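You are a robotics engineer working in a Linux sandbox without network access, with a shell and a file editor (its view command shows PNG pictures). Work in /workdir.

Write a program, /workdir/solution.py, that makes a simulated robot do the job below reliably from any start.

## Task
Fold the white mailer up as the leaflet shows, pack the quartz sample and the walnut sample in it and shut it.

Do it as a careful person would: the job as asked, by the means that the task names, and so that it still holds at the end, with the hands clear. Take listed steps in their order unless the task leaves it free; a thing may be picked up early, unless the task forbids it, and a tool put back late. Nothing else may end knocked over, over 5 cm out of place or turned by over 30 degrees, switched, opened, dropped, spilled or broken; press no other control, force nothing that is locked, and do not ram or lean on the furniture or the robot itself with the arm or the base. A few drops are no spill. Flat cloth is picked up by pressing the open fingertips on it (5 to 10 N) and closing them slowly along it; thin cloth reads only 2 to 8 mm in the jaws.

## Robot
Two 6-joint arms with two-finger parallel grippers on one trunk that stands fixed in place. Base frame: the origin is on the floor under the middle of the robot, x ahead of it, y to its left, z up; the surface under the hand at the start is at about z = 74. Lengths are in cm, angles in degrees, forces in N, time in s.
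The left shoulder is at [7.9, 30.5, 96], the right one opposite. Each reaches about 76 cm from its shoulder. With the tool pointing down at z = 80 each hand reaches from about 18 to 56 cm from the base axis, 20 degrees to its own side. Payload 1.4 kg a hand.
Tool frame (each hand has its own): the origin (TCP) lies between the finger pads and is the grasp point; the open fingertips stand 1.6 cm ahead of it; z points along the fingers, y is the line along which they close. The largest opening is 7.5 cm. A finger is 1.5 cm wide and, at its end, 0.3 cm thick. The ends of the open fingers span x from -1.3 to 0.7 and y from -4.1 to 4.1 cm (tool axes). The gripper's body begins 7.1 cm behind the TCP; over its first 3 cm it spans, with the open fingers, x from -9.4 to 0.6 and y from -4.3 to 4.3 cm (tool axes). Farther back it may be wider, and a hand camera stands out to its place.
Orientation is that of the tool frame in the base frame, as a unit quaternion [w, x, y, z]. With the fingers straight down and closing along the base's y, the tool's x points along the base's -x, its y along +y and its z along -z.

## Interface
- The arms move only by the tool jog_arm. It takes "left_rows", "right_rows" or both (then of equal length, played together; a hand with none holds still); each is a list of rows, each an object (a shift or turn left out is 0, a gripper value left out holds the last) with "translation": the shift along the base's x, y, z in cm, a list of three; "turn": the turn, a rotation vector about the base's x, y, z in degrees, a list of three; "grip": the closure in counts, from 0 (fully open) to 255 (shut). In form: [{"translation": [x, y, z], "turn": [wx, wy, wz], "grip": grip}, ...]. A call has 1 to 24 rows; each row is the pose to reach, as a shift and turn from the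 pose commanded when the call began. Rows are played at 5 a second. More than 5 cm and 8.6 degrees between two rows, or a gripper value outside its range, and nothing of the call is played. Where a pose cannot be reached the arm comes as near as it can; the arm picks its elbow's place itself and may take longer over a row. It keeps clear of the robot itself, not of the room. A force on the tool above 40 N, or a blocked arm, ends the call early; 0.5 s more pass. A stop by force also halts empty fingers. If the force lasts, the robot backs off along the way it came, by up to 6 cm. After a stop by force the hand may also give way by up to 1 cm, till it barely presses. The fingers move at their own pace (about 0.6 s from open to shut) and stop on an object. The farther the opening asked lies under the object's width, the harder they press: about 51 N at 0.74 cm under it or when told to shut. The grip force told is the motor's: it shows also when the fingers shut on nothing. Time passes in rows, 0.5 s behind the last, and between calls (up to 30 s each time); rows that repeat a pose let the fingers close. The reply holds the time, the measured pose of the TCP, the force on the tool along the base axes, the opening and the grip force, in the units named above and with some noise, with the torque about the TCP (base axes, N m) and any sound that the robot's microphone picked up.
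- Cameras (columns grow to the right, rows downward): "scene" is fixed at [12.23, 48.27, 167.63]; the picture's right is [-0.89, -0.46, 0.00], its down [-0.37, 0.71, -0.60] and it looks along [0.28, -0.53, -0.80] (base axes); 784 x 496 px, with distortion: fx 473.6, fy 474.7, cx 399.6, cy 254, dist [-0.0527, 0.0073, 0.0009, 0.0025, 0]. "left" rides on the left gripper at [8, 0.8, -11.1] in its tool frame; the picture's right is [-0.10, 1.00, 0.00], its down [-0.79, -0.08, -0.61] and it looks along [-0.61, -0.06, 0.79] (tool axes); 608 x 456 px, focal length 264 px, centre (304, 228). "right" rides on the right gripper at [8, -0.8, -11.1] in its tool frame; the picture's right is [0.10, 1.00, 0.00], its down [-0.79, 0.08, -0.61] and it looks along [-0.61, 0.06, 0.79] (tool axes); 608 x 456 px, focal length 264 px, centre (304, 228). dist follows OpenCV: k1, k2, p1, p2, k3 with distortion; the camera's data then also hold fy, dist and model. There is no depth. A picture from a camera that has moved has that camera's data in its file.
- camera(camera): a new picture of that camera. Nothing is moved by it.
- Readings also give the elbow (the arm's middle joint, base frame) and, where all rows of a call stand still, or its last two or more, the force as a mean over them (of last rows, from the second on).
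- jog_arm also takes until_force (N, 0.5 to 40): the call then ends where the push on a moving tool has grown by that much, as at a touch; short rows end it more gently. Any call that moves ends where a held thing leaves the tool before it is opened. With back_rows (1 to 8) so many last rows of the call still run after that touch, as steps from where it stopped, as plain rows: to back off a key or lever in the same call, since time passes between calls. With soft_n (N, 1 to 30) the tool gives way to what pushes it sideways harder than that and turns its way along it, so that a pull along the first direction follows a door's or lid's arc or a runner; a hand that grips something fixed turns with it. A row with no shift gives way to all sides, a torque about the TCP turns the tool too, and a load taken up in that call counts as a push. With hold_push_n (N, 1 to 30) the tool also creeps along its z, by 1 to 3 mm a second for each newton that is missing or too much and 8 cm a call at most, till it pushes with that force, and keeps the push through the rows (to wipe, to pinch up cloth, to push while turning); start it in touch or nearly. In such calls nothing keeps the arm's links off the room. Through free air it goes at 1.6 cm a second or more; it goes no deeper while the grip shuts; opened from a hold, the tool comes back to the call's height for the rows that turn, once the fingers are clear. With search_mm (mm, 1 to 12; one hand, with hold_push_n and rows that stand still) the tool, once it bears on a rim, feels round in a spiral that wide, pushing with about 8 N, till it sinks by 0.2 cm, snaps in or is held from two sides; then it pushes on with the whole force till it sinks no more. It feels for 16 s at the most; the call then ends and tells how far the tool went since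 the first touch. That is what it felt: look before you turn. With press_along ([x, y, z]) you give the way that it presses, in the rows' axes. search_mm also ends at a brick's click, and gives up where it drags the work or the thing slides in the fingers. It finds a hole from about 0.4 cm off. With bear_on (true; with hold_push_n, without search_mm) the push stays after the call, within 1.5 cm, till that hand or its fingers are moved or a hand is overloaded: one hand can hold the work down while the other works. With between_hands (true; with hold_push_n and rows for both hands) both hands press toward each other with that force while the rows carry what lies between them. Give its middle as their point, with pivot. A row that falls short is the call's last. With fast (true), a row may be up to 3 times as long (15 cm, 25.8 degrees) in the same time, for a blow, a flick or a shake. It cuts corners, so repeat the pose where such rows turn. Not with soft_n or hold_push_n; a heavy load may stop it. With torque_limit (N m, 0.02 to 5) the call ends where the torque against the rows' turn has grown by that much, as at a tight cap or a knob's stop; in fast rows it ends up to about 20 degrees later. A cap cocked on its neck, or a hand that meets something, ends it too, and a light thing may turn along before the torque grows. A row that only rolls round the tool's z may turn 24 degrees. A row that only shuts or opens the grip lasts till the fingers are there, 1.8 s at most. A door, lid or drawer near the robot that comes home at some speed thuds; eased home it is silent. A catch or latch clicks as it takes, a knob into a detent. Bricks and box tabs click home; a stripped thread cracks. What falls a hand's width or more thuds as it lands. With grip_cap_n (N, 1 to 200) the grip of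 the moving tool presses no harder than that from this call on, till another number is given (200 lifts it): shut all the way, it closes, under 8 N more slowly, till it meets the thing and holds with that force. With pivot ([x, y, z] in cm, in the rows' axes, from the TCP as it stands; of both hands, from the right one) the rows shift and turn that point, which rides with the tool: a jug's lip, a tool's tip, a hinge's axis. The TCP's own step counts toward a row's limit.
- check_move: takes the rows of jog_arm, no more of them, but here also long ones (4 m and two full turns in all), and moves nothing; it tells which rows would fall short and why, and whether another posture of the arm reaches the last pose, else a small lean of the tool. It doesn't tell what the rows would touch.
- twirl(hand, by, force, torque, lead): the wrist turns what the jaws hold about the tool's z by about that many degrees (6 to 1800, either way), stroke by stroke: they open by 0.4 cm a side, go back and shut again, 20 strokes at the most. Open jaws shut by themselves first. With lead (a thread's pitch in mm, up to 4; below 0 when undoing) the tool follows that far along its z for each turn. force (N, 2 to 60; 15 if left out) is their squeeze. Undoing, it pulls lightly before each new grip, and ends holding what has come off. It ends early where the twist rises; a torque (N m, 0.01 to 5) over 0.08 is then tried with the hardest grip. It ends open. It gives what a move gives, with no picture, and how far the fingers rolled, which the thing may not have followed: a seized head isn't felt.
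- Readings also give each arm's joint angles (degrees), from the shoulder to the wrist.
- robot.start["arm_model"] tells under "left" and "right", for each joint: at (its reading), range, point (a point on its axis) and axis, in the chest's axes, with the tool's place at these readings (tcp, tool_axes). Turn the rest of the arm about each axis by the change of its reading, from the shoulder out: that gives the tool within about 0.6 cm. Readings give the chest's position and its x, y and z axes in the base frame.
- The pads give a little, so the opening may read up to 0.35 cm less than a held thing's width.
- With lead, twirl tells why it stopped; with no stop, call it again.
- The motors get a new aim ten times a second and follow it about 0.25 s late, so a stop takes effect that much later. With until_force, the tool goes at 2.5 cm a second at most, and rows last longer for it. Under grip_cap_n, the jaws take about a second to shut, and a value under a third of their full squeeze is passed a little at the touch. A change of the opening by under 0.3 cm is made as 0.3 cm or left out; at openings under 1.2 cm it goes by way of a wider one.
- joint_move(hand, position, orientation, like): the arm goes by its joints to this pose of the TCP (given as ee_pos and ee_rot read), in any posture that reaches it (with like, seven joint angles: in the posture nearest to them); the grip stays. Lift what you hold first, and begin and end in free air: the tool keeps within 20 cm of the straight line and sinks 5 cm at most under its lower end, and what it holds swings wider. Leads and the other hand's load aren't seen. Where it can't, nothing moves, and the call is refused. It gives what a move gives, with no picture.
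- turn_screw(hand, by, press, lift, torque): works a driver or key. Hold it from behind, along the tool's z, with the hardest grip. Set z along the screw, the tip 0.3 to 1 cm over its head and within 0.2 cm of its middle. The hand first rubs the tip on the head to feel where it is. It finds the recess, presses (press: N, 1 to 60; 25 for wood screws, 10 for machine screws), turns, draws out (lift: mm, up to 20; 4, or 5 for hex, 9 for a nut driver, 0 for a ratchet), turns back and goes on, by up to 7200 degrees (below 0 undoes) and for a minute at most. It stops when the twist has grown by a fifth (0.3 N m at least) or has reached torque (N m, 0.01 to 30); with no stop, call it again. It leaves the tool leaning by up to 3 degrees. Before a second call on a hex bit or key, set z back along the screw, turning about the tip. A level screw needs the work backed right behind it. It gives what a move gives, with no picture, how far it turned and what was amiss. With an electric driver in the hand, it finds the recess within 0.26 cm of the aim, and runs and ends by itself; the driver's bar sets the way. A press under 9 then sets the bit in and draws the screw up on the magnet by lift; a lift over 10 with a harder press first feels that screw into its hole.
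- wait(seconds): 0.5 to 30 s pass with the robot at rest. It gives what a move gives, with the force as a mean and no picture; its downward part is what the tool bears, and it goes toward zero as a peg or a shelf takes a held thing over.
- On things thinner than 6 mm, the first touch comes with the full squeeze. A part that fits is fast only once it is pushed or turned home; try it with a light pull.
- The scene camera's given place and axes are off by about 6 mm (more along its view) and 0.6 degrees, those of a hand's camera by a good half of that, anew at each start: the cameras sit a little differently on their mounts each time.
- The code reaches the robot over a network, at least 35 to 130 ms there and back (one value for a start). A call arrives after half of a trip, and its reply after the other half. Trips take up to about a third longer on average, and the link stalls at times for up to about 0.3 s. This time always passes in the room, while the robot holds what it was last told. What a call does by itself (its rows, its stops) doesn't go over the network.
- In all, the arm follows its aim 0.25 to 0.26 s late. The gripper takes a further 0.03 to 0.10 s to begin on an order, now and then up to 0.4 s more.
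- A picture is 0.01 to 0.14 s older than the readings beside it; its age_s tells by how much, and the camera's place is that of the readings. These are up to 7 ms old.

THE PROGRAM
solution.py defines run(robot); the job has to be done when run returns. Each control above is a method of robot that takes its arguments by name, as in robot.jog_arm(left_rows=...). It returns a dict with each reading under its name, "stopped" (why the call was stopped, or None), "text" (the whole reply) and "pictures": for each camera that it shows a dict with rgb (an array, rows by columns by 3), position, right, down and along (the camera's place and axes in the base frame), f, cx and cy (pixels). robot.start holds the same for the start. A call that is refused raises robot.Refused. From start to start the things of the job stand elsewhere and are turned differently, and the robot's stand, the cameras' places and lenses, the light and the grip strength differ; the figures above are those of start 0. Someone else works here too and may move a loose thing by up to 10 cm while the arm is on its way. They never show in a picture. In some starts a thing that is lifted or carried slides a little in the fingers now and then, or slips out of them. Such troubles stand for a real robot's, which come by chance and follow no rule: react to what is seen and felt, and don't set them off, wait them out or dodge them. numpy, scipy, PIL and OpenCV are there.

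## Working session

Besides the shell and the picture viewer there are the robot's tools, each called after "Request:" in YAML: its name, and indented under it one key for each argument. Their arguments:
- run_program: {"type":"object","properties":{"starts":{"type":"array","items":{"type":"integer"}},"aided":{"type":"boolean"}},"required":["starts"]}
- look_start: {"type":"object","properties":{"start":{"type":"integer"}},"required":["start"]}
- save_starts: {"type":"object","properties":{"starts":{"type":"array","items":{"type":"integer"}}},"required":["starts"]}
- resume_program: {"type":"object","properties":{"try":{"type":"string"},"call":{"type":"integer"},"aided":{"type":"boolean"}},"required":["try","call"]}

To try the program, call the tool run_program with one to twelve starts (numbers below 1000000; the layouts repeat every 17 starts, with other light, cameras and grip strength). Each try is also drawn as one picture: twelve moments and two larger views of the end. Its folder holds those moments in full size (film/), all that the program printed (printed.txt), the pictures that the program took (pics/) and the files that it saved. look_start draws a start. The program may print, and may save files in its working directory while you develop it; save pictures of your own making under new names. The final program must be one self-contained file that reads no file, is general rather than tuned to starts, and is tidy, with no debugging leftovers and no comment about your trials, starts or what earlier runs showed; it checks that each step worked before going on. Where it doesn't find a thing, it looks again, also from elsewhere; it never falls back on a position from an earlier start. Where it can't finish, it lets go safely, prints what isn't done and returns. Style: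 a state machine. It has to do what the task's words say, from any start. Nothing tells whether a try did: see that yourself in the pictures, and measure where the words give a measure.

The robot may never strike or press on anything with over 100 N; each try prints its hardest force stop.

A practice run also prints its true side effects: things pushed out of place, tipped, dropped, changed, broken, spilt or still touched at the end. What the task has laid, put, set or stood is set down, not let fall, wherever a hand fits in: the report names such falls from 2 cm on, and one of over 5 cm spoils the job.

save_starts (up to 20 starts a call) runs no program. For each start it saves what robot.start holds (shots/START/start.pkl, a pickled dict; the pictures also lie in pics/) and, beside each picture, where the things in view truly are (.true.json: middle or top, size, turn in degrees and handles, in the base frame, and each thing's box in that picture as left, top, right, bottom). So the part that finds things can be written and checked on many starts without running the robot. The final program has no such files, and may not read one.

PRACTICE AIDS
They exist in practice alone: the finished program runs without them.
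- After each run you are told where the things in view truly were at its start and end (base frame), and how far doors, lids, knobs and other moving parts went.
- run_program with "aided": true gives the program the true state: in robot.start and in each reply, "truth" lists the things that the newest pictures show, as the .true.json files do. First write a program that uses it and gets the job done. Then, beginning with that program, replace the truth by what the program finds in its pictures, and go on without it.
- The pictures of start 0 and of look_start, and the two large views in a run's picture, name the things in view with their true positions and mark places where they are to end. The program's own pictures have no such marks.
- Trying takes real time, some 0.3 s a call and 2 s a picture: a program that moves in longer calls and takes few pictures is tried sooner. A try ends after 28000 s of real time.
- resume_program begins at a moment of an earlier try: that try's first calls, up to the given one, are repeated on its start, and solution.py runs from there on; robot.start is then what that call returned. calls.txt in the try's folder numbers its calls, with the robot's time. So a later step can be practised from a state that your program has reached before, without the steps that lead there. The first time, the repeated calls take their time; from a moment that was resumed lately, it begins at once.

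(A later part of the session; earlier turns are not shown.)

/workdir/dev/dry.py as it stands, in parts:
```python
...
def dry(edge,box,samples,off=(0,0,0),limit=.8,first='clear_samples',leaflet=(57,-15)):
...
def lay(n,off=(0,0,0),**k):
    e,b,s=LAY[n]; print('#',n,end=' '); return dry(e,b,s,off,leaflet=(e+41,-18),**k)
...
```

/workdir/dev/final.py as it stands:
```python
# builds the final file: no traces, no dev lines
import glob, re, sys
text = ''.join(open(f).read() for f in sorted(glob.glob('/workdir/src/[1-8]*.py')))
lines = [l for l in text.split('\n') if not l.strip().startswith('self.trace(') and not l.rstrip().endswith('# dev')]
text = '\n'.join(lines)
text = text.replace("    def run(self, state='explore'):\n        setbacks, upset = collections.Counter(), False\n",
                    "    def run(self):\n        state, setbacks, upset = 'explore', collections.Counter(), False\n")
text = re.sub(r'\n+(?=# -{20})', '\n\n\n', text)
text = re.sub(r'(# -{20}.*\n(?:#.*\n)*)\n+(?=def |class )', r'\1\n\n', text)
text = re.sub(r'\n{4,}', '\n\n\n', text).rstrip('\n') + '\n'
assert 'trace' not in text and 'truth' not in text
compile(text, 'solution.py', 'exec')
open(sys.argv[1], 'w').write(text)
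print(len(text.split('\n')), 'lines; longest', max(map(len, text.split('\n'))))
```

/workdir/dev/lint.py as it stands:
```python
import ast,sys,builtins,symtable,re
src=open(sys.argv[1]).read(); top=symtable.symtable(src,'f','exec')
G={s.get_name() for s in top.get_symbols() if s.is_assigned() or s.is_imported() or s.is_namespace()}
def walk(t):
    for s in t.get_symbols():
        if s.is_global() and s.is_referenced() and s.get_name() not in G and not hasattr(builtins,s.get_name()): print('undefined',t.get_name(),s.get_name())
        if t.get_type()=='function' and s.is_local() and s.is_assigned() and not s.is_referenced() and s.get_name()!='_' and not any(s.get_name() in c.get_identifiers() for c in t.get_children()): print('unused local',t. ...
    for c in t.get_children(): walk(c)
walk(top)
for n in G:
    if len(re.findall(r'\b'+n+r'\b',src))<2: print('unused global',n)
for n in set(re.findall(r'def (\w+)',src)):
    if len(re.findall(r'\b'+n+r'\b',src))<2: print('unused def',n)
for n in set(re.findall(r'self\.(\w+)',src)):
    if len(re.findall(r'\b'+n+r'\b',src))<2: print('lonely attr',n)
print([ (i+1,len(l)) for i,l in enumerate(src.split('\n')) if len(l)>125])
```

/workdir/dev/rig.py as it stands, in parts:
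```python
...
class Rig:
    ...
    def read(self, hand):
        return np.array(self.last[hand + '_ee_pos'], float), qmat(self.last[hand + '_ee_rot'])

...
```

```bash
cd /workdir; cat src/80_lid.py | grep -v 'self.trace('; sed -n 1,22p src/10_geo.py
```

```text
WING_R, WING_Z = 4.3, 11.6
TUCK, FORK_LEAN = 5.82, 55


class Closer(SideFolder, WallFolder):
    """Creases the tuck flap and the wings, and shuts the lid."""

    def fold_wing(self, side):
        """Push a wing round from behind till it nearly lies on the lid."""
        hand, name, place = WORKER[side], 'wing' + SIDES[side], self.held_box(WORKER[-side])
        at, lean = Stance(place, side), 68

        def push(angle):
            (c, s), gap = cos_sin(angle), np.interp(angle, (0, 150), (0.7, -0.2))
            back = at.axes @ heading(np.interp(angle, (20, 150), (-8, -42))) * cos_sin(lean)[1] + Z * cos_sin(lean)[0]
            axes = axes_from(-back, np.cross(back, Z) * side)
            crease = carry(place.frames()['lid'], (side * WING_X, 11.95 + WING_Z - WALL, 0))
            tip = crease + at.axes @ (WING_R * c + gap * s, -WING_R * s + gap * c, 0)
            return pose(tip - axes @ TIP, axes)
        start = place.angles[name] - 30
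        self.go(hand, push(start), SHUT)
        self.move({hand: [push(angle) for angle in np.linspace(start, 160, 44)]})
        self.rig.wait(6)
        self.move({hand: [push(angle) for angle in np.linspace(160, 70, 12)] + [withdrawn(push(70), 3)]})
        self.mailer = place.folded({name: 88})

    def fold_wings(self):
        for side in (-1, 1):
            name = 'wing' + SIDES[side]
            for _ in range(4):
                if self.mailer.angles[name] > 76:
                    break
                self.face_front(0)
                self.hold(side)
                self.fold_wing(side)
                self.unhold(side)
                self.survey({'lid': (), name: (0, 45, 68)})
            else:
                raise Setback('a wing will not stay in')

    def on_lid(self, panel, radius, lid, tuck=0, gap=0.0):
        """A point outside the lid or the tuck flap, so far from its crease, as crosswise() counts places."""
        frame = self.mailer.level().folded({'lid': lid, 'tuck': tuck}).frames()[panel]
        return self.crosswise().local(carry(frame, PANELS[panel].crease + (0, radius, -CARD / 2 - gap)))

    def lower_lid(self):
        """Bring the lid down, its wings inside the side walls, while a fingertip stops the front wall."""
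        if self.mailer.angles['lid'] > 40:
            return
        self.slide_box(Mailer.lying(max(38.0, self.edge + 8.5), 7, 180))
        at, hand, mate = self.crosswise(), 'right', 'left'
        stop = at.hand((0, -FLOOR_Y, 5.0), (0, -68))

        def push(angle, gap=0.0):
            tip = self.on_lid('lid', np.interp(angle, (0, 40), (10.2, 8.8)), angle, gap=gap)
            return at.hand(tip, (0, np.interp(angle, (0, 90), (58, 20))))
        start = self.mailer.angles['lid']
        self.go(mate, withdrawn(stop, 2), SHUT)
        self.go(hand, push(start, 2.5), SHUT)
        self.confirm()
        self.move({mate: [stop], hand: [push(start, 0.6)]}, step=1)
        self.move({hand: [push(angle) for angle in np.linspace(start, 62, 32)]})
        self.move({mate: [withdrawn(stop, 8)]})
        self.move({hand: [push(angle) for angle in np.linspace(62, 90, 12)]})
        self.rig.wait(5)
        self.move({hand: [push(angle) for angle in np.linspace(90, 45, 10)] + [push(45, 2.5)]})
        self.mailer = self.mailer.folded({'lid': 52})
        self.survey({'lid': (20, 36, 44, 60)})
        if self.mailer.angles['lid'] < 40:
            raise Setback('the lid has not taken its crease')

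    def back_up(self):
        """Set two fingertips behind the back wall, unless they are there."""
        at, hand = self.crosswise(), 'right'
        stops = [at.hand((0, FLOOR_Y + 0.35, 5.3), (0, lean), camera) for lean in (72, 62, 50) for camera in (90, -90)]
        if min(apart(stop, self.rig.target[hand])[0] for stop in stops) > 1.2:
            stop = max(stops, key=lambda tool: min(1.5, self.merit(hand, [withdrawn(tool, 2), tool])))
            self.go(hand, withdrawn(stop, 2), 6.0)
            self.confirm()
            self.move({hand: [stop]}, step=1)

    def lead_tuck(self, jaws, way):
        """Take the jaws through states of the lid and the flap, aiming beyond by what the two hands give way."""
        rig, backward, backer, tucker = self.rig, self.crosswise().axes[:, 1], 'right', 'left'
        before = rig.strain(backer)
        for a, b in zip(way, way[1:]):
            give = np.clip((rig.strain(tucker) - rig.strain(backer) + before) @ backward, 0, 1.5) * backward
            rows = [jaws(*state) for state in np.linspace(a, b, 7)[1:]]
            self.move({tucker: [moved(tool, give) for tool, _ in rows]}, {tucker: [width for _, width in rows]})

    def crease_tuck(self):
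        """Catch the tuck flap's end under the fingers' slanted edges, bend it down and push it toward the hinge."""
        if self.mailer.angles['tuck'] > 45:
            return
        self.back_up()
        at, hand = self.crosswise(), 'left'

        def jaws(lid, tuck, lean):
            return at.hand(self.on_lid('tuck', TUCK, lid, tuck), (0, -lean), -90) @ pose((1.6, 0, 1.05)), 5.0
        start = self.mailer.angles['lid'], self.mailer.angles['tuck'], 0
        self.go(hand, moved(jaws(*start)[0], at.axes @ (0, -2, 2.5)), 5.0)
        self.lead_tuck(jaws, [start, start, (88, 0, 0), (87, 40, 0), (83, 50, 28), (68, 70, 32), (55, 90, 32),
                              (44, 108, 32)])
        self.rig.wait(4)
        rows = [jaws(*state)[0] for state in np.linspace((44, 108, 32), (58, 55, 32), 10)]
        self.move({hand: rows + [moved(rows[-1], at.axes @ (0, -3, 1))]})
        self.mailer = self.mailer.folded({'lid': 50, 'tuck': 62})
        self.survey({'lid': (42, 58), 'tuck': (0, 25, 45)}, [hand])
        if self.mailer.angles['tuck'] < 45:
            raise Setback('the tuck flap has not taken its crease')

    def tuck_in(self):
        """Push the tuck flap in with one finger, and with the other press its crease down till it is behind the wall."""
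        if self.tucked():
            return
        self.back_up()
        at, hand = self.crosswise(), 'left'
        across = np.array([0, *cos_sin(FORK_LEAN)])

        def jaws(lid, tuck, radius, slack):
            lower = self.on_lid('tuck', radius, lid, tuck)
            width = (self.on_lid('tuck', 0, lid, tuck) - lower) @ across + slack
            return at.hand(lower + across * width / 2, (0, -FORK_LEAN)), width
        start = self.mailer.angles['lid'], self.mailer.angles['tuck'], 4.2, 2.0
        tool, width = jaws(*start)
        self.go(hand, withdrawn(tool, 2.5), width)
        self.lead_tuck(jaws, [start, start, (52, 82, 4.2, 2.0), (52, 100, 4.2, 1.8), (50, 110, 4.2, 1.2), (52, 110, 4.2, 0),
                              (60, 109, 3.7, 0), (68, 105, 3.2, 0.1)])
        away = moved(self.rig.target[hand], at.axes @ (across + (0, -2, 0.3)))
        off = [between(self.rig.target[hand], away, share) for share in (0.2, 0.4, 0.6, 0.8, 1)] + [withdrawn(away, 2)]
        self.move({hand: off}, {hand: self.rig.jaws[hand] + np.array([0.4, 0.8, 1.2, 1.6, 2, 2])})
        self.mailer = self.mailer.folded({'lid': 70, 'tuck': 103})
        self.survey({'lid': (44, 52, 60, 76, 88), 'tuck': (66, 85)}, [hand])
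        if not self.tucked():
            raise Setback('the tuck flap is not behind the front wall')

    def tucked(self):
        """Whether the tuck flap's end is below the front wall's top, and not outside it."""
        _, y, z = self.on_lid('tuck', TUCK, self.mailer.angles['lid'], self.mailer.angles['tuck'])
        return z < WALL and y > -FLOOR_Y - 0.5

    def press_lid(self):
        at, hand = self.crosswise(), 'left'

        def press(angle, gap=0.0):
            return at.hand(self.on_lid('lid', 9.3, angle, gap=gap), (0, -10))
        self.go(hand, press(self.mailer.angles['lid'], 2.5), SHUT)
        self.move({hand: [press(angle) for angle in np.linspace(self.mailer.angles['lid'], 90, 6)]}, step=1)
        self.bear_down(hand, press(90), 15)
        self.rig.wait(6)
        self.move({hand: [press(90, 5)]}, step=1)
        self.mailer = self.mailer.folded({'lid': 90, 'tuck': 90})
        self.survey({'lid': (55, 70, 80), 'tuck': ()})
        if self.mailer.angles['lid'] < 87:
            raise Setback('the lid does not stay shut')



"""Folds the mailer up from its flat blank, packs the two samples in it and shuts it.

The robot first looks the bench over and learns its own errors from pictures of the blank. From then on it keeps a
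model of the mailer, which it fits to new pictures after each step. The states are listed at the end of the file."""
import collections
import itertools
import math
import re

import cv2
import numpy as np

# ------------------------------------------------------------------ geometry
# Poses are 4 x 4 matrices; lengths are in cm, angles in degrees.

BENCH = 74.0
X, Y, Z = np.eye(3)


def unit(v):
    v = np.asarray(v, float)
    return v / np.linalg.norm(v)
```

```bash
cd /workdir; python dev/final.py /workdir/solution.py && python dev/lint.py solution.py | grep -v 'unused local'; cp solution.py keep/final_v2.py; diff keep/final_v1.py solution.py | grep -c '^[<>]'
python - <<'E'
exec(open('/workdir/dev/dry.py').read())
lay(8); lay(1)
E
```

```text
2110 lines; longest 125
[]
71
# 8 edge 28.4 off (0, 0, 0): calls 496 pics 138 rows 3397 cpu 44 
# 1 edge 18.4 off (0, 0, 0): calls 506 pics 144 rows 3499 cpu 45 take_front/tip_blank rdeck=0.4; take_front rdeck=0.5
```

Request:
run_program:
  starts: [170000,170001,170002,170004,170005,170006,170008,170009,170010,170012,170013,170016]

```text
start 170000: the program ran to its end; ended at 1380 s after 630 calls; force stops 0; side effects: none; picture: runs/068_start170000/film.png
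truly, at the start (base frame, cm): white mailer middle [48.6, -21.3, 74.1], turned -39.0 degrees; quartz sample middle [49.8, 19.7, 74.9], turned -124.0 degrees; white mailer inside top [48.8, -21.0, 74.3], turned -39.0 degrees; walnut sample middle [32.3, -52.7, 74.9], turned -122.0 degrees; white mailer left front ear middle [33.8, -20.5, 74.1], turned to -0.0 degrees (shut 90.0, open 0.0); white mailer front wall middle [43.0, -28.1, 74.1], turned to 0.0 degrees (shut 90.0, open 0.0); white mailer left outer wall middle [38.5, -13.1, 74.1], turned to -0.0 degrees (shut 90.0, open 0.0); white mailer left wall top middle [35.8, -10.9, 74.1], turned to 0.0 degrees (shut 90.0, open 0.0); white mailer left inner wall middle [33.1, -8.8, 74.1], turned to 0.0 degrees (shut 90.0, open 0.0); white mailer right front ear middle [52.4, -35.6, 74.1], turned to -0.0 degrees (shut 90.0, open 0.0); white mailer left back ear middle [44.7, -7.0, 74.1], turned to 0.0 degrees (shut 90.0, open 0.0); white mailer back wall middle [54.1, -14.5, 74.1], turned to -0.0 degrees (shut 90.0, open 0.0); white mailer right outer wall middle [58.7, -29.5, 74.1], turned to -0.0 degrees (shut 90.0, open 0.0); white mailer right wall top middle [61.4, -31.7, 74.1], turned to 0.0 degrees (shut 90.0, open 0.0); white mailer right back ear middle [63.3, -22.2, 74.1], turned to 0.0 degrees (shut 90.0, open 0.0); white mailer right inner wall middle [64.0, -33.9, 74.1], turned to 0.0 degrees (shut 90.0, open 0.0)
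truly, at the end (base frame, cm): white mailer front wall middle [37.7, 11.8, 77.3], turned to 89.5 degrees (shut 90.0, open 0.0); white mailer tuck flap middle [37.7, 11.5, 77.2], turned to 88.1 degrees (shut 90.0, open 0.0); white mailer right wall top middle [28.2, 6.2, 80.4], turned to 92.4 degrees (shut 90.0, open 0.0); white mailer right lid wing middle [29.2, 6.1, 77.9], turned to 96.5 degrees (shut 90.0, open 0.0); white mailer right outer wall middle [27.8, 6.2, 77.3], turned to 89.6 degrees (shut 90.0, open 0.0); white mailer right inner wall middle [28.5, 6.2, 77.3], turned to 87.0 degrees (shut 90.0, open 0.0); white mailer lid middle [37.7, 6.1, 80.2], turned to 91.4 degrees (shut 90.0, open 0.0)
truly, parts that move: white mailer left front ear turns from 90 (shut) to 0 (open) degrees: -0 at the start, -31.8 to 150.7 on the way, 89.5 at the end; white mailer front wall turns from 90 (shut) to 0 (open) degrees: 0 at the start, 0 to 149.6 on the way, 89.5 at the end; white mailer left outer wall turns from 90 (shut) to 0 (open) degrees: -0 at the start, -0.8 to 90.4 on the way, 89.6 at the end; white mailer left wall top turns from 90 (shut) to 0 (open) degrees: 0 at the start, 0 to 99 on the way, 89.7 at the end; white mailer left inner wall turns from 90 (shut) to 0 (open) degrees: 0 at the start, 0 to 109.6 on the way, 89.6 at the end; white mailer right front ear turns from 90 (shut) to 0 (open) degrees: -0 at the start, -14 to 148.4 on the way, 89.5 at the end; white mailer left back ear turns from 90 (shut) to 0 (open) degrees: 0 at the start, -27.8 to 154.1 on the way, 89.5 at the end; white mailer back wall turns from 90 (shut) to 0 (open) degrees: -0 at the start, -1.1 to 148.3 on the way, 90.9 at the end
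Done: the mailer is folded, packed and shut.

start 170001: the program ran to its end; ended at 362 s after 182 calls; force stops 0; side effects: none; picture: runs/068_start170001/film.png
truly, at the start (base frame, cm): white mailer middle [41.5, -7.7, 74.1], turned -74.0 degrees; quartz sample middle [37.2, 21.2, 74.9], turned 24.0 degrees; white mailer inside top [41.9, -7.6, 74.3], turned -74.0 degrees; walnut sample middle [33.6, -48.5, 74.9], turned -23.0 degrees; white mailer left front ear middle [29.9, 1.5, 74.1], turned to -0.0 degrees (shut 90.0, open 0.0); white mailer left wall top middle [37.1, 8.2, 74.1], turned to 0.0 degrees (shut 90.0, open 0.0); white mailer left outer wall middle [38.0, 4.8, 74.1], turned to -0.0 degrees (shut 90.0, open 0.0); white mailer left inner wall middle [36.2, 11.5, 74.1], turned to 0.0 degrees (shut 90.0, open 0.0); white mailer right front ear middle [36.4, -21.6, 74.1], turned to -0.0 degrees (shut 90.0, open 0.0); white mailer front wall middle [33.1, -10.1, 74.1], turned to 0.0 degrees (shut 90.0, open 0.0); white mailer right wall top middle [45.9, -23.6, 74.1], turned to 0.0 degrees (shut 90.0, open 0.0); white mailer right outer wall middle [45.0, -20.2, 74.1], turned to -0.0 degrees (shut 90.0, open 0.0); white mailer right inner wall middle [46.9, -26.9, 74.1], turned to 0.0 degrees (shut 90.0, open 0.0); white mailer left back ear middle [46.6, 6.2, 74.1], turned to 0.0 degrees (shut 90.0, open 0.0); white mailer right back ear middle [53.1, -16.9, 74.1], turned to 0.0 degrees (shut 90.0, open 0.0); white mailer back wall middle [50.0, -5.3, 74.1], turned to -0.0 degrees (shut 90.0, open 0.0)
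truly, at the end (base frame, cm): white mailer middle [31.9, 17.6, 74.2], turned -178.0 degrees; quartz sample middle [46.7, 50.1, 74.9], turned 1.0 degrees; white mailer inside top [31.9, 17.2, 74.3], turned -178.0 degrees; walnut sample middle [33.6, -48.5, 74.9], turned -23.0 degrees; white mailer front wall middle [31.6, 26.4, 74.2], turned to -0.0 degrees (shut 90.0, open 0.0); white mailer right front ear middle [19.6, 25.9, 74.2], turned to 0.1 degrees (shut 90.0, open 0.0); white mailer left front ear middle [43.6, 26.7, 74.2], turned to 0.0 degrees (shut 90.0, open 0.0); white mailer right outer wall middle [18.9, 17.2, 74.2], turned to 0.0 degrees (shut 90.0, open 0.0); white mailer right wall top middle [15.4, 17.1, 74.2], turned to 0.1 degrees (shut 90.0, open 0.0); white mailer right inner wall middle [12.0, 17.0, 74.2], turned to 0.0 degrees (shut 90.0, open 0.0); white mailer left outer wall middle [44.9, 18.1, 74.2], turned to 0.0 degrees (shut 90.0, open 0.0); white mailer left wall top middle [48.4, 18.2, 74.2], turned to 0.2 degrees (shut 90.0, open 0.0); white mailer back wall middle [32.2, 8.8, 74.2], turned to -0.0 degrees (shut 90.0, open 0.0); white mailer right back ear middle [20.2, 8.6, 74.2], turned to 0.0 degrees (shut 90.0, open 0.0); white mailer tuck flap middle [32.7, -8.1, 74.2], turned to 0.0 degrees (shut 90.0, open 0.0); white mailer left inner wall middle [51.8, 18.3, 74.2], turned to 0.0 degrees (shut 90.0, open 0.0)
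truly, parts that move: white mailer left front ear turns from 90 (shut) to 0 (open) degrees: -0 at the start, -0 to -0 on the way, 0 at the end; white mailer left wall top turns from 90 (shut) to 0 (open) degrees: 0 at the start, 0 to 0.2 on the way, 0.2 at the end; white mailer left outer wall turns from 90 (shut) to 0 (open) degrees: -0 at the start, -0 to -0 on the way, 0 at the end; white mailer left inner wall turns from 90 (shut) to 0 (open) degrees: 0 at the start, 0 to 0 on the way, 0 at the end; white mailer right front ear turns from 90 (shut) to 0 (open) degrees: -0 at the start, -0 to 0.1 on the way, 0.1 at the end; white mailer front wall turns from 90 (shut) to 0 (open) degrees: 0 at the start, 0 to 0 on the way, -0 at the end; white mailer right wall top turns from 90 (shut) to 0 (open) degrees: 0 at the start, 0 to 0.2 on the way, 0.1 at the end; white mailer right outer wall turns from 90 (shut) to 0 (open) degrees: -0 at the start, -0 to -0 on the way, 0 at the end
Setback while trying to take hold of the front wall: the right hand finds no clear way.
Setback while trying to take hold of the front wall: the right hand finds no clear way.
Setback while trying to take hold of the front wall: the right hand finds no clear way.
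Setback while trying to take hold of the front wall: the right hand finds no clear way.
Not done: take hold of the front wall; crease the back wall; raise the back wall; crease the front wall; raise the front wall; fold the ears in; roll and lock the side walls; pack the samples; fold the lid's wings in; crease the lid; crease the tuck flap; tuck the flap in; shut the lid.

start 170002: the program ran to its end; ended at 1343 s after 604 calls; force stops 2, the hardest at 44 N; side effects: none; picture: runs/068_start170002/film.png
truly, at the start (base frame, cm): white mailer middle [53.5, 13.6, 74.1], turned 126.0 degrees; quartz sample middle [28.4, 30.8, 74.9], turned 176.0 degrees; white mailer inside top [53.2, 13.4, 74.3], turned 126.0 degrees; walnut sample middle [45.6, -16.4, 74.9], turned 115.0 degrees; white mailer tuck flap middle [32.8, -1.7, 74.1], turned to -0.0 degrees (shut 90.0, open 0.0); white mailer lid middle [39.5, 3.2, 74.1], turned to -0.0 degrees (shut 90.0, open 0.0); white mailer right back ear middle [39.5, 18.1, 74.1], turned to 0.0 degrees (shut 90.0, open 0.0); white mailer right inner wall middle [41.7, 29.6, 74.1], turned to 0.0 degrees (shut 90.0, open 0.0); white mailer right lid wing middle [32.9, 12.1, 74.1], turned to 0.0 degrees (shut 90.0, open 0.0); white mailer right wall top middle [43.8, 26.9, 74.1], turned to 0.0 degrees (shut 90.0, open 0.0); white mailer right outer wall middle [45.8, 24.1, 74.1], turned to -0.0 degrees (shut 90.0, open 0.0); white mailer left lid wing middle [46.0, -5.7, 74.1], turned to 0.0 degrees (shut 90.0, open 0.0); white mailer back wall middle [46.4, 8.4, 74.1], turned to -0.0 degrees (shut 90.0, open 0.0); white mailer right front ear middle [53.4, 28.4, 74.1], turned to -0.0 degrees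 (shut 90.0, open 0.0); white mailer left back ear middle [53.7, -1.2, 74.1], turned to 0.0 degrees (shut 90.0, open 0.0); white mailer front wall middle [60.6, 18.8, 74.1], turned to 0.0 degrees (shut 90.0, open 0.0)
truly, at the end (base frame, cm): white mailer front wall middle [37.9, 12.0, 77.3], turned to 89.5 degrees (shut 90.0, open 0.0); white mailer tuck flap middle [37.9, 11.7, 77.2], turned to 88.1 degrees (shut 90.0, open 0.0); white mailer right wall top middle [28.6, 6.1, 80.4], turned to 92.1 degrees (shut 90.0, open 0.0); white mailer right lid wing middle [29.6, 6.0, 77.9], turned to 95.7 degrees (shut 90.0, open 0.0); white mailer right outer wall middle [28.2, 6.1, 77.3], turned to 89.6 degrees (shut 90.0, open 0.0); white mailer right inner wall middle [28.9, 6.1, 77.3], turned to 87.2 degrees (shut 90.0, open 0.0); white mailer lid middle [38.1, 6.3, 80.2], turned to 91.5 degrees (shut 90.0, open 0.0); mailer leaflet middle [68.8, -43.4, 87.3], turned -91.0 degrees
truly, parts that move: white mailer tuck flap turns from 90 (shut) to 0 (open) degrees: -0 at the start, -0 to 110.8 on the way, 88.1 at the end; white mailer lid turns from 90 (shut) to 0 (open) degrees: -0 at the start, -3.8 to 91.5 on the way, 91.5 at the end; white mailer right back ear turns from 90 (shut) to 0 (open) degrees: 0 at the start, -26.2 to 149.7 on the way, 89.5 at the end; white mailer right inner wall turns from 90 (shut) to 0 (open) degrees: 0 at the start, 0 to 111.3 on the way, 87.2 at the end; white mailer right lid wing turns from 90 (shut) to 0 (open) degrees: 0 at the start, 0 to 162.3 on the way, 95.7 at the end; white mailer right wall top turns from 90 (shut) to 0 (open) degrees: 0 at the start, 0 to 99.5 on the way, 92.1 at the end; white mailer right outer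 wall turns from 90 (shut) to 0 (open) degrees: -0 at the start, -8.6 to 90.4 on the way, 89.6 at the end; white mailer left lid wing turns from 90 (shut) to 0 (open) degrees: 0 at the start, 0 to 158.2 on the way, 93.2 at the end
Done: the mailer is folded, packed and shut.

start 170004: the program ran to its end; ended at 1330 s after 622 calls; force stops 0; side effects: none; picture: runs/068_start170004/film.png
truly, at the start (base frame, cm): white mailer middle [48.4, -5.3, 74.1], turned 31.0 degrees; quartz sample middle [44.7, 41.6, 74.9], turned -149.0 degrees; white mailer inside top [48.2, -4.9, 74.3], turned 31.0 degrees; walnut sample middle [47.5, -38.9, 74.9], turned -168.0 degrees; white mailer left inner wall middle [31.4, -15.6, 74.1], turned to -0.0 degrees (shut 90.0, open 0.0); white mailer left wall top middle [34.3, -13.8, 74.1], turned to -0.0 degrees (shut 90.0, open 0.0); white mailer left outer wall middle [37.3, -12.0, 74.1], turned to -0.0 degrees (shut 90.0, open 0.0); white mailer left front ear middle [42.7, -18.9, 74.1], turned to -0.0 degrees (shut 90.0, open 0.0); white mailer left back ear middle [33.7, -4.1, 74.1], turned to 0.0 degrees (shut 90.0, open 0.0); white mailer left lid wing middle [29.9, 4.0, 74.1], turned to 0.0 degrees (shut 90.0, open 0.0); white mailer front wall middle [53.0, -12.8, 74.1], turned to 0.0 degrees (shut 90.0, open 0.0); white mailer back wall middle [43.9, 2.3, 74.1], turned to -0.0 degrees (shut 90.0, open 0.0); white mailer lid middle [39.4, 9.6, 74.1], turned to -0.0 degrees (shut 90.0, open 0.0); white mailer tuck flap middle [35.1, 16.7, 74.1], turned to -0.0 degrees (shut 90.0, open 0.0); white mailer right outer wall middle [59.6, 1.5, 74.1], turned to -0.0 degrees (shut 90.0, open 0.0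); white mailer right front ear middle [63.2, -6.5, 74.1], turned to -0.0 degrees (shut 90.0, open 0.0)
truly, at the end (base frame, cm): white mailer front wall middle [41.7, 12.5, 77.3], turned to 89.5 degrees (shut 90.0, open 0.0); white mailer tuck flap middle [41.7, 12.2, 77.2], turned to 88.1 degrees (shut 90.0, open 0.0); white mailer right wall top middle [32.2, 6.9, 80.4], turned to 92.8 degrees (shut 90.0, open 0.0); white mailer right outer wall middle [31.9, 6.9, 77.3], turned to 89.6 degrees (shut 90.0, open 0.0); white mailer right lid wing middle [33.2, 6.7, 77.9], turned to 95.3 degrees (shut 90.0, open 0.0); white mailer right inner wall middle [32.6, 6.9, 77.3], turned to 86.6 degrees (shut 90.0, open 0.0); white mailer lid middle [41.7, 6.8, 80.2], turned to 91.5 degrees (shut 90.0, open 0.0)
truly, parts that move: white mailer left inner wall turns from 90 (shut) to 0 (open) degrees: -0 at the start, -0 to 106.6 on the way, 87.8 at the end; white mailer left wall top turns from 90 (shut) to 0 (open) degrees: -0 at the start, -0 to 99.3 on the way, 91.6 at the end; white mailer left outer wall turns from 90 (shut) to 0 (open) degrees: -0 at the start, -1 to 90.4 on the way, 89.6 at the end; white mailer left front ear turns from 90 (shut) to 0 (open) degrees: -0 at the start, -24.1 to 148.7 on the way, 89.5 at the end; white mailer left back ear turns from 90 (shut) to 0 (open) degrees: 0 at the start, -39.8 to 150 on the way, 89.5 at the end; white mailer left lid wing turns from 90 (shut) to 0 (open) degrees: 0 at the start, 0 to 156.7 on the way, 92.2 at the end; white mailer front wall turns from 90 (shut) to 0 (open) degrees: 0 at the start, 0 to 146.9 on the way, 89.5 at the end; white mailer back wall turns from 90 (shut) to 0 (open) degrees: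 -0 at the start, -0.8 to 151.2 on the way, 90.9 at the end
Done: the mailer is folded, packed and shut.

start 170005: the program ran to its end; ended at 1434 s after 666 calls; force stops 0; side effects: none; picture: runs/068_start170005/film.png
truly, at the start (base frame, cm): white mailer middle [39.0, -6.7, 74.1], turned -72.0 degrees; quartz sample middle [59.3, 19.0, 74.9], turned -28.0 degrees; white mailer inside top [39.4, -6.6, 74.3], turned -72.0 degrees; walnut sample middle [54.1, -29.7, 74.9], turned -100.0 degrees; white mailer left inner wall middle [32.9, 12.3, 74.1], turned to 0.0 degrees (shut 90.0, open 0.0); white mailer right inner wall middle [45.1, -25.7, 74.1], turned to 0.0 degrees (shut 90.0, open 0.0); white mailer right front ear middle [34.4, -20.8, 74.1], turned to -0.0 degrees (shut 90.0, open 0.0); white mailer right wall top middle [44.0, -22.4, 74.1], turned to 0.0 degrees (shut 90.0, open 0.0); white mailer left wall top middle [34.0, 9.0, 74.1], turned to 0.0 degrees (shut 90.0, open 0.0); white mailer right outer wall middle [43.0, -19.1, 74.1], turned to -0.0 degrees (shut 90.0, open 0.0); white mailer left outer wall middle [35.0, 5.7, 74.1], turned to -0.0 degrees (shut 90.0, open 0.0); white mailer left back ear middle [43.6, 7.4, 74.1], turned to 0.0 degrees (shut 90.0, open 0.0)
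truly, at the end (base frame, cm): white mailer front wall middle [37.8, 12.3, 77.3], turned to 89.5 degrees (shut 90.0, open 0.0); white mailer tuck flap middle [37.8, 12.0, 77.2], turned to 88.1 degrees (shut 90.0, open 0.0); white mailer right wall top middle [28.4, 6.5, 80.5], turned to 83.9 degrees (shut 90.0, open 0.0); white mailer right lid wing middle [29.4, 6.4, 77.9], turned to 94.6 degrees (shut 90.0, open 0.0); white mailer right inner wall middle [28.7, 6.5, 77.4], turned to 95.4 degrees (shut 90.0, open 0.0); white mailer right outer wall middle [28.0, 6.5, 77.3], turned to 89.6 degrees (shut 90.0, open 0.0); white mailer lid middle [37.9, 6.5, 80.2], turned to 91.5 degrees (shut 90.0, open 0.0)
truly, parts that move: white mailer left inner wall turns from 90 (shut) to 0 (open) degrees: 0 at the start, 0 to 105.9 on the way, 89.2 at the end; white mailer right inner wall turns from 90 (shut) to 0 (open) degrees: 0 at the start, 0 to 110.4 on the way, 95.4 at the end; white mailer right front ear turns from 90 (shut) to 0 (open) degrees: -0 at the start, -24.9 to 147.3 on the way, 89.5 at the end; white mailer right wall top turns from 90 (shut) to 0 (open) degrees: 0 at the start, 0 to 99.3 on the way, 83.9 at the end; white mailer left wall top turns from 90 (shut) to 0 (open) degrees: 0 at the start, 0 to 90.3 on the way, 90.1 at the end; white mailer right outer wall turns from 90 (shut) to 0 (open) degrees: -0 at the start, -9.7 to 90.4 on the way, 89.6 at the end; white mailer left outer wall turns from 90 (shut) to 0 (open) degrees: -0 at the start, -0.9 to 90.4 on the way, 89.6 at the end; white mailer left back ear turns from 90 (shut) to 0 (open) degrees: 0 at the start, -31.1 to 151.8 on the way, 89.5 at the end
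Setback while trying to crease the tuck flap: the tuck flap has not taken its crease.
Setback while trying to tuck the flap in: the tuck flap is not behind the front wall.
Done: the mailer is folded, packed and shut.

start 170006: the program ran to its end; ended at 1348 s after 631 calls; force stops 0; side effects: none; picture: runs/068_start170006/film.png
truly, at the start (base frame, cm): white mailer middle [40.3, -5.1, 74.1], turned -121.0 degrees; quartz sample middle [36.6, 18.6, 74.9], turned -48.0 degrees; white mailer inside top [40.6, -5.3, 74.3], turned -121.0 degrees; walnut sample middle [50.0, -51.8, 74.9], turned 62.0 degrees; white mailer right inner wall middle [29.9, -22.1, 74.1], turned to 0.0 degrees (shut 90.0, open 0.0); white mailer right wall top middle [31.7, -19.2, 74.1], turned to 0.0 degrees (shut 90.0, open 0.0); white mailer right outer wall middle [33.5, -16.2, 74.1], turned to -0.0 degrees (shut 90.0, open 0.0); white mailer right back ear middle [41.4, -19.9, 74.1], turned to 0.0 degrees (shut 90.0, open 0.0); white mailer front wall middle [32.8, -0.5, 74.1], turned to 0.0 degrees (shut 90.0, open 0.0); white mailer right front ear middle [26.6, -10.8, 74.1], turned to -0.0 degrees (shut 90.0, open 0.0); white mailer left front ear middle [39.1, 9.6, 74.1], turned to -0.0 degrees (shut 90.0, open 0.0); white mailer right lid wing middle [49.5, -23.6, 74.1], turned to 0.0 degrees (shut 90.0, open 0.0); white mailer back wall middle [47.8, -9.7, 74.1], turned to -0.0 degrees (shut 90.0, open 0.0); white mailer left outer wall middle [47.0, 6.0, 74.1], turned to -0.0 degrees (shut 90.0, open 0.0); white mailer left wall top middle [48.8, 9.0, 74.1], turned to 0.0 degrees (shut 90.0, open 0.0); white mailer lid middle [55.2, -14.2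, 74.1], turned to -0.0 degrees (shut 90.0, open 0.0)
truly, at the end (base frame, cm): white mailer front wall middle [38.3, 11.8, 77.3], turned to 89.5 degrees (shut 90.0, open 0.0); white mailer tuck flap middle [38.3, 11.5, 77.2], turned to 88.1 degrees (shut 90.0, open 0.0); white mailer right wall top middle [28.7, 6.3, 80.4], turned to 92.6 degrees (shut 90.0, open 0.0); white mailer right lid wing middle [29.8, 6.2, 77.9], turned to 96.4 degrees (shut 90.0, open 0.0); white mailer right outer wall middle [28.4, 6.3, 77.3], turned to 89.6 degrees (shut 90.0, open 0.0); white mailer right inner wall middle [29.1, 6.3, 77.3], turned to 86.8 degrees (shut 90.0, open 0.0); white mailer lid middle [38.2, 6.1, 80.2], turned to 91.5 degrees (shut 90.0, open 0.0)
truly, parts that move: white mailer right inner wall turns from 90 (shut) to 0 (open) degrees: 0 at the start, 0 to 106.2 on the way, 86.8 at the end; white mailer right wall top turns from 90 (shut) to 0 (open) degrees: 0 at the start, 0 to 99.4 on the way, 92.6 at the end; white mailer right outer wall turns from 90 (shut) to 0 (open) degrees: -0 at the start, -8 to 90.4 on the way, 89.6 at the end; white mailer right back ear turns from 90 (shut) to 0 (open) degrees: 0 at the start, -40.9 to 149.2 on the way, 89.5 at the end; white mailer front wall turns from 90 (shut) to 0 (open) degrees: 0 at the start, 0 to 148.6 on the way, 89.5 at the end; white mailer right front ear turns from 90 (shut) to 0 (open) degrees: -0 at the start, -28 to 147.3 on the way, 89.5 at the end; white mailer left front ear turns from 90 (shut) to 0 (open) degrees: -0 at the start, -28 to 151.2 on the way, 89.5 at the end; white mailer right lid wing turns from 90 (shut) to 0 (open) degrees: 0 at the start, 0 to 163.5 on the way,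 96.4 at the end
Setback while trying to move the samples aside: the jaws have missed a sample.
Done: the mailer is folded, packed and shut.

start 170008: the program ran to its end; ended at 1290 s after 604 calls; force stops 0; side effects: none; picture: runs/068_start170008/film.png
truly, at the start (base frame, cm): white mailer middle [45.5, -9.2, 74.1], turned -124.0 degrees; quartz sample middle [55.4, 28.0, 74.9], turned -78.0 degrees; white mailer inside top [45.8, -9.4, 74.3], turned -124.0 degrees; walnut sample middle [43.3, -39.7, 74.9], turned -2.0 degrees; white mailer right wall top middle [36.2, -22.8, 74.1], turned to 0.0 degrees (shut 90.0, open 0.0); white mailer right inner wall middle [34.3, -25.7, 74.1], turned to 0.0 degrees (shut 90.0, open 0.0); white mailer right outer wall middle [38.2, -19.9, 74.1], turned to -0.0 degrees (shut 90.0, open 0.0); white mailer right front ear middle [31.6, -14.3, 74.1], turned to -0.0 degrees (shut 90.0, open 0.0); white mailer right back ear middle [45.9, -24.0, 74.1], turned to 0.0 degrees (shut 90.0, open 0.0); white mailer front wall middle [38.2, -4.3, 74.1], turned to 0.0 degrees (shut 90.0, open 0.0); white mailer back wall middle [52.8, -14.1, 74.1], turned to -0.0 degrees (shut 90.0, open 0.0); white mailer right lid wing middle [53.8, -28.1, 74.1], turned to 0.0 degrees (shut 90.0, open 0.0); white mailer lid middle [59.9, -18.9, 74.1], turned to -0.0 degrees (shut 90.0, open 0.0); white mailer left front ear middle [45.0, 5.6, 74.1], turned to -0.0 degrees (shut 90.0, open 0.0); white mailer left outer wall middle [52.7, 1.6, 74.1], turned to -0.0 degrees (shut 90.0, open 0.0); white mailer left back ear middle [59.3, -4.1, 74.1], turned to 0.0 degrees (shut 90.0, open 0.0)
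truly, at the end (base frame, cm): white mailer middle [37.6, 6.4, 74.1], turned 180.0 degrees; white mailer front wall middle [37.6, 12.1, 77.3], turned to 89.5 degrees (shut 90.0, open 0.0); white mailer tuck flap middle [37.6, 11.8, 77.2], turned to 88.1 degrees (shut 90.0, open 0.0); white mailer right wall top middle [28.1, 6.4, 80.4], turned to 92.7 degrees (shut 90.0, open 0.0); white mailer right outer wall middle [27.7, 6.4, 77.3], turned to 89.6 degrees (shut 90.0, open 0.0); white mailer right inner wall middle [28.4, 6.4, 77.3], turned to 86.6 degrees (shut 90.0, open 0.0); white mailer lid middle [37.6, 6.3, 80.2], turned to 91.5 degrees (shut 90.0, open 0.0)
truly, parts that move: white mailer right wall top turns from 90 (shut) to 0 (open) degrees: 0 at the start, 0 to 99.5 on the way, 92.7 at the end; white mailer right inner wall turns from 90 (shut) to 0 (open) degrees: 0 at the start, 0 to 100 on the way, 86.6 at the end; white mailer right outer wall turns from 90 (shut) to 0 (open) degrees: -0 at the start, -9.1 to 90.4 on the way, 89.6 at the end; white mailer right front ear turns from 90 (shut) to 0 (open) degrees: -0 at the start, -28.6 to 146.9 on the way, 89.5 at the end; white mailer right back ear turns from 90 (shut) to 0 (open) degrees: 0 at the start, -11 to 152.3 on the way, 89.5 at the end; white mailer front wall turns from 90 (shut) to 0 (open) degrees: 0 at the start, 0 to 148.8 on the way, 89.5 at the end; white mailer back wall turns from 90 (shut) to 0 (open) degrees: -0 at the start, -1.1 to 147.7 on the way, 90.9 at the end; white mailer right lid wing turns from 90 (shut) to 0 (open) degrees: 0 at the start, 0 to 161.7 on the way, 95.3 at the end
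Done: the mailer is folded, packed and shut.

start 170009: the program ran to its end; ended at 1328 s after 625 calls; force stops 0; side effects: none; picture: runs/068_start170009/film.png
truly, at the start (base frame, cm): white mailer middle [46.0, 2.8, 74.1], turned -70.0 degrees; quartz sample middle [51.6, 32.4, 74.9], turned -130.0 degrees; white mailer inside top [46.4, 2.9, 74.3], turned -70.0 degrees; walnut sample middle [49.1, -35.9, 74.9], turned 84.0 degrees; white mailer left front ear middle [33.8, 11.2, 74.1], turned to -0.0 degrees (shut 90.0, open 0.0); white mailer right front ear middle [41.8, -11.4, 74.1], turned to -0.0 degrees (shut 90.0, open 0.0); white mailer left outer wall middle [41.6, 15.0, 74.1], turned to -0.0 degrees (shut 90.0, open 0.0); white mailer left wall top middle [40.5, 18.3, 74.1], turned to 0.0 degrees (shut 90.0, open 0.0); white mailer left inner wall middle [39.3, 21.5, 74.1], turned to 0.0 degrees (shut 90.0, open 0.0); white mailer front wall middle [37.7, -0.2, 74.1], turned to 0.0 degrees (shut 90.0, open 0.0); white mailer right outer wall middle [50.3, -9.5, 74.1], turned to -0.0 degrees (shut 90.0, open 0.0); white mailer left back ear middle [50.1, 17.0, 74.1], turned to 0.0 degrees (shut 90.0, open 0.0); white mailer right wall top middle [51.5, -12.8, 74.1], turned to 0.0 degrees (shut 90.0, open 0.0); white mailer right inner wall middle [52.6, -16.0, 74.1], turned to 0.0 degrees (shut 90.0, open 0.0); white mailer back wall middle [54.3, 5.7, 74.1], turned to -0.0 degrees (shut 90.0, open 0.0); white mailer right back ear middle [58.2, -5.6, 74.1], turned to 0.0 degrees (shut 90.0, open 0.0)
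truly, at the end (base frame, cm): white mailer front wall middle [38.0, 12.1, 77.3], turned to 89.5 degrees (shut 90.0, open 0.0); white mailer tuck flap middle [38.0, 11.8, 77.2], turned to 88.1 degrees (shut 90.0, open 0.0); white mailer right wall top middle [28.5, 6.5, 80.5], turned to 89.1 degrees (shut 90.0, open 0.0); white mailer right lid wing middle [29.5, 6.4, 77.9], turned to 95.2 degrees (shut 90.0, open 0.0); white mailer right outer wall middle [28.2, 6.5, 77.3], turned to 89.6 degrees (shut 90.0, open 0.0); white mailer right inner wall middle [28.9, 6.5, 77.4], turned to 90.2 degrees (shut 90.0, open 0.0); white mailer lid middle [38.0, 6.4, 80.2], turned to 91.5 degrees (shut 90.0, open 0.0)
truly, parts that move: white mailer left front ear turns from 90 (shut) to 0 (open) degrees: -0 at the start, -24.2 to 148.7 on the way, 89.5 at the end; white mailer right front ear turns from 90 (shut) to 0 (open) degrees: -0 at the start, -24.2 to 149.4 on the way, 89.5 at the end; white mailer left outer wall turns from 90 (shut) to 0 (open) degrees: -0 at the start, -1 to 90.4 on the way, 89.6 at the end; white mailer left wall top turns from 90 (shut) to 0 (open) degrees: 0 at the start, 0 to 92.8 on the way, 92.1 at the end; white mailer left inner wall turns from 90 (shut) to 0 (open) degrees: 0 at the start, 0 to 105.8 on the way, 87.3 at the end; white mailer front wall turns from 90 (shut) to 0 (open) degrees: 0 at the start, 0 to 146.9 on the way, 89.5 at the end; white mailer right outer wall turns from 90 (shut) to 0 (open) degrees: -0 at the start, -8.3 to 90.4 on the way, 89.6 at the end; white mailer left back ear turns from 90 (shut) to 0 (open) degrees: 0 at the start, -27.1 to 149.5 on the way, 89.5 at the end
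Done: the mailer is folded, packed and shut.

start 170010: the program ran to its end; ended at 1352 s after 628 calls; force stops 1, the hardest at 42 N; side effects: none; picture: runs/068_start170010/film.png
truly, at the start (base frame, cm): white mailer middle [31.3, -10.9, 74.1], turned -129.0 degrees; quartz sample middle [33.0, 28.2, 74.9], turned 170.0 degrees; white mailer inside top [31.7, -11.1, 74.3], turned -129.0 degrees; walnut sample middle [26.2, -50.2, 74.9], turned -145.0 degrees; white mailer left front ear middle [32.2, 3.9, 74.1], turned to -0.0 degrees (shut 90.0, open 0.0); white mailer front wall middle [24.5, -5.3, 74.1], turned to 0.0 degrees (shut 90.0, open 0.0); white mailer left outer wall middle [39.6, -0.8, 74.1], turned to -0.0 degrees (shut 90.0, open 0.0); white mailer right back ear middle [30.5, -25.7, 74.1], turned to 0.0 degrees (shut 90.0, open 0.0); white mailer left wall top middle [41.8, 1.9, 74.1], turned to 0.0 degrees (shut 90.0, open 0.0); white mailer right outer wall middle [23.1, -21.0, 74.1], turned to -0.0 degrees (shut 90.0, open 0.0); white mailer right lid wing middle [37.9, -30.5, 74.1], turned to 0.0 degrees (shut 90.0, open 0.0); white mailer right wall top middle [20.9, -23.7, 74.1], turned to 0.0 degrees (shut 90.0, open 0.0); white mailer left inner wall middle [43.9, 4.5, 74.1], turned to 0.0 degrees (shut 90.0, open 0.0); white mailer right inner wall middle [18.8, -26.3, 74.1], turned to 0.0 degrees (shut 90.0, open 0.0); white mailer back wall middle [38.2, -16.5, 74.1], turned to -0.0 degrees (shut 90.0, open 0.0); white mailer lid middle [44.9, -21.9, 74.1], turned to -0.0 degrees (shut 90.0, open 0.0)
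truly, at the end (base frame, cm): white mailer front wall middle [36.8, 12.1, 77.3], turned to 89.5 degrees (shut 90.0, open 0.0); white mailer tuck flap middle [36.8, 11.8, 77.2], turned to 88.1 degrees (shut 90.0, open 0.0); white mailer right wall top middle [27.2, 6.6, 80.5], turned to 90.3 degrees (shut 90.0, open 0.0); white mailer right lid wing middle [28.2, 6.5, 77.9], turned to 94.7 degrees (shut 90.0, open 0.0); white mailer right outer wall middle [26.8, 6.6, 77.3], turned to 89.6 degrees (shut 90.0, open 0.0); white mailer right inner wall middle [27.6, 6.6, 77.3], turned to 89.0 degrees (shut 90.0, open 0.0); white mailer lid middle [36.7, 6.4, 80.2], turned to 91.4 degrees (shut 90.0, open 0.0); mailer leaflet middle [69.3, -50.8, 87.3], turned -103.0 degrees; white mailer left wall top middle [46.2, 6.3, 80.5], turned to 85.2 degrees (shut 90.0, open 0.0)
truly, parts that move: white mailer left front ear turns from 90 (shut) to 0 (open) degrees: -0 at the start, -31.7 to 150.3 on the way, 89.5 at the end; white mailer front wall turns from 90 (shut) to 0 (open) degrees: 0 at the start, 0 to 149.5 on the way, 89.5 at the end; white mailer left outer wall turns from 90 (shut) to 0 (open) degrees: -0 at the start, -0.9 to 90.4 on the way, 89.6 at the end; white mailer right back ear turns from 90 (shut) to 0 (open) degrees: 0 at the start, -28 to 149.6 on the way, 89.5 at the end; white mailer left wall top turns from 90 (shut) to 0 (open) degrees: 0 at the start, 0 to 85.6 on the way, 85.2 at the end; white mailer right outer wall turns from 90 (shut) to 0 (open) degrees: -0 at the start, -8.5 to 90.4 on the way, 89.6 at the end; white mailer right lid wing turns from 90 (shut) to 0 (open) degrees: 0 at the start, 0 to 160.7 on the way, 94.7 at the end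; white mailer right wall top turns from 90 (shut) to 0 (open) degrees: 0 at the start, 0 to 99.4 on the way, 90.3 at the end
Done: the mailer is folded, packed and shut.

start 170012: the program ran to its end; ended at 1336 s after 619 calls; force stops 0; side effects: none; picture: runs/068_start170012/film.png
truly, at the start (base frame, cm): white mailer middle [38.3, -0.4, 74.1], turned -58.0 degrees; quartz sample middle [57.8, 34.8, 74.9], turned -142.0 degrees; white mailer inside top [38.6, -0.2, 74.3], turned -58.0 degrees; walnut sample middle [37.7, -33.0, 74.9], turned -42.0 degrees; white mailer front wall middle [30.9, -5.0, 74.1], turned to 0.0 degrees (shut 90.0, open 0.0); white mailer right front ear middle [37.3, -15.2, 74.1], turned to -0.0 degrees (shut 90.0, open 0.0); white mailer right outer wall middle [45.2, -11.4, 74.1], turned to -0.0 degrees (shut 90.0, open 0.0); white mailer right wall top middle [47.0, -14.4, 74.1], turned to 0.0 degrees (shut 90.0, open 0.0); white mailer left front ear middle [24.6, 5.2, 74.1], turned to -0.0 degrees (shut 90.0, open 0.0); white mailer right inner wall middle [48.8, -17.3, 74.1], turned to 0.0 degrees (shut 90.0, open 0.0); white mailer back wall middle [45.8, 4.2, 74.1], turned to -0.0 degrees (shut 90.0, open 0.0); white mailer right back ear middle [52.0, -6.0, 74.1], turned to 0.0 degrees (shut 90.0, open 0.0); white mailer left outer wall middle [31.4, 10.6, 74.1], turned to -0.0 degrees (shut 90.0, open 0.0); white mailer left wall top middle [29.6, 13.6, 74.1], turned to 0.0 degrees (shut 90.0, open 0.0); white mailer left back ear middle [39.3, 14.4, 74.1], turned to 0.0 degrees (shut 90.0, open 0.0); white mailer left inner wall middle [27.8, 16.5, 74.1], turned to 0.0 degrees (shut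 90.0, open 0.0)
truly, at the end (base frame, cm): white mailer front wall middle [37.7, 11.8, 77.3], turned to 89.5 degrees (shut 90.0, open 0.0); white mailer tuck flap middle [37.8, 11.5, 77.2], turned to 88.1 degrees (shut 90.0, open 0.0); white mailer right wall top middle [28.3, 6.0, 80.4], turned to 92.5 degrees (shut 90.0, open 0.0); white mailer right lid wing middle [29.3, 5.9, 77.9], turned to 94.2 degrees (shut 90.0, open 0.0); white mailer right outer wall middle [28.0, 6.0, 77.3], turned to 89.6 degrees (shut 90.0, open 0.0); white mailer right inner wall middle [28.7, 6.0, 77.3], turned to 86.9 degrees (shut 90.0, open 0.0); white mailer lid middle [37.8, 6.1, 80.2], turned to 91.5 degrees (shut 90.0, open 0.0)
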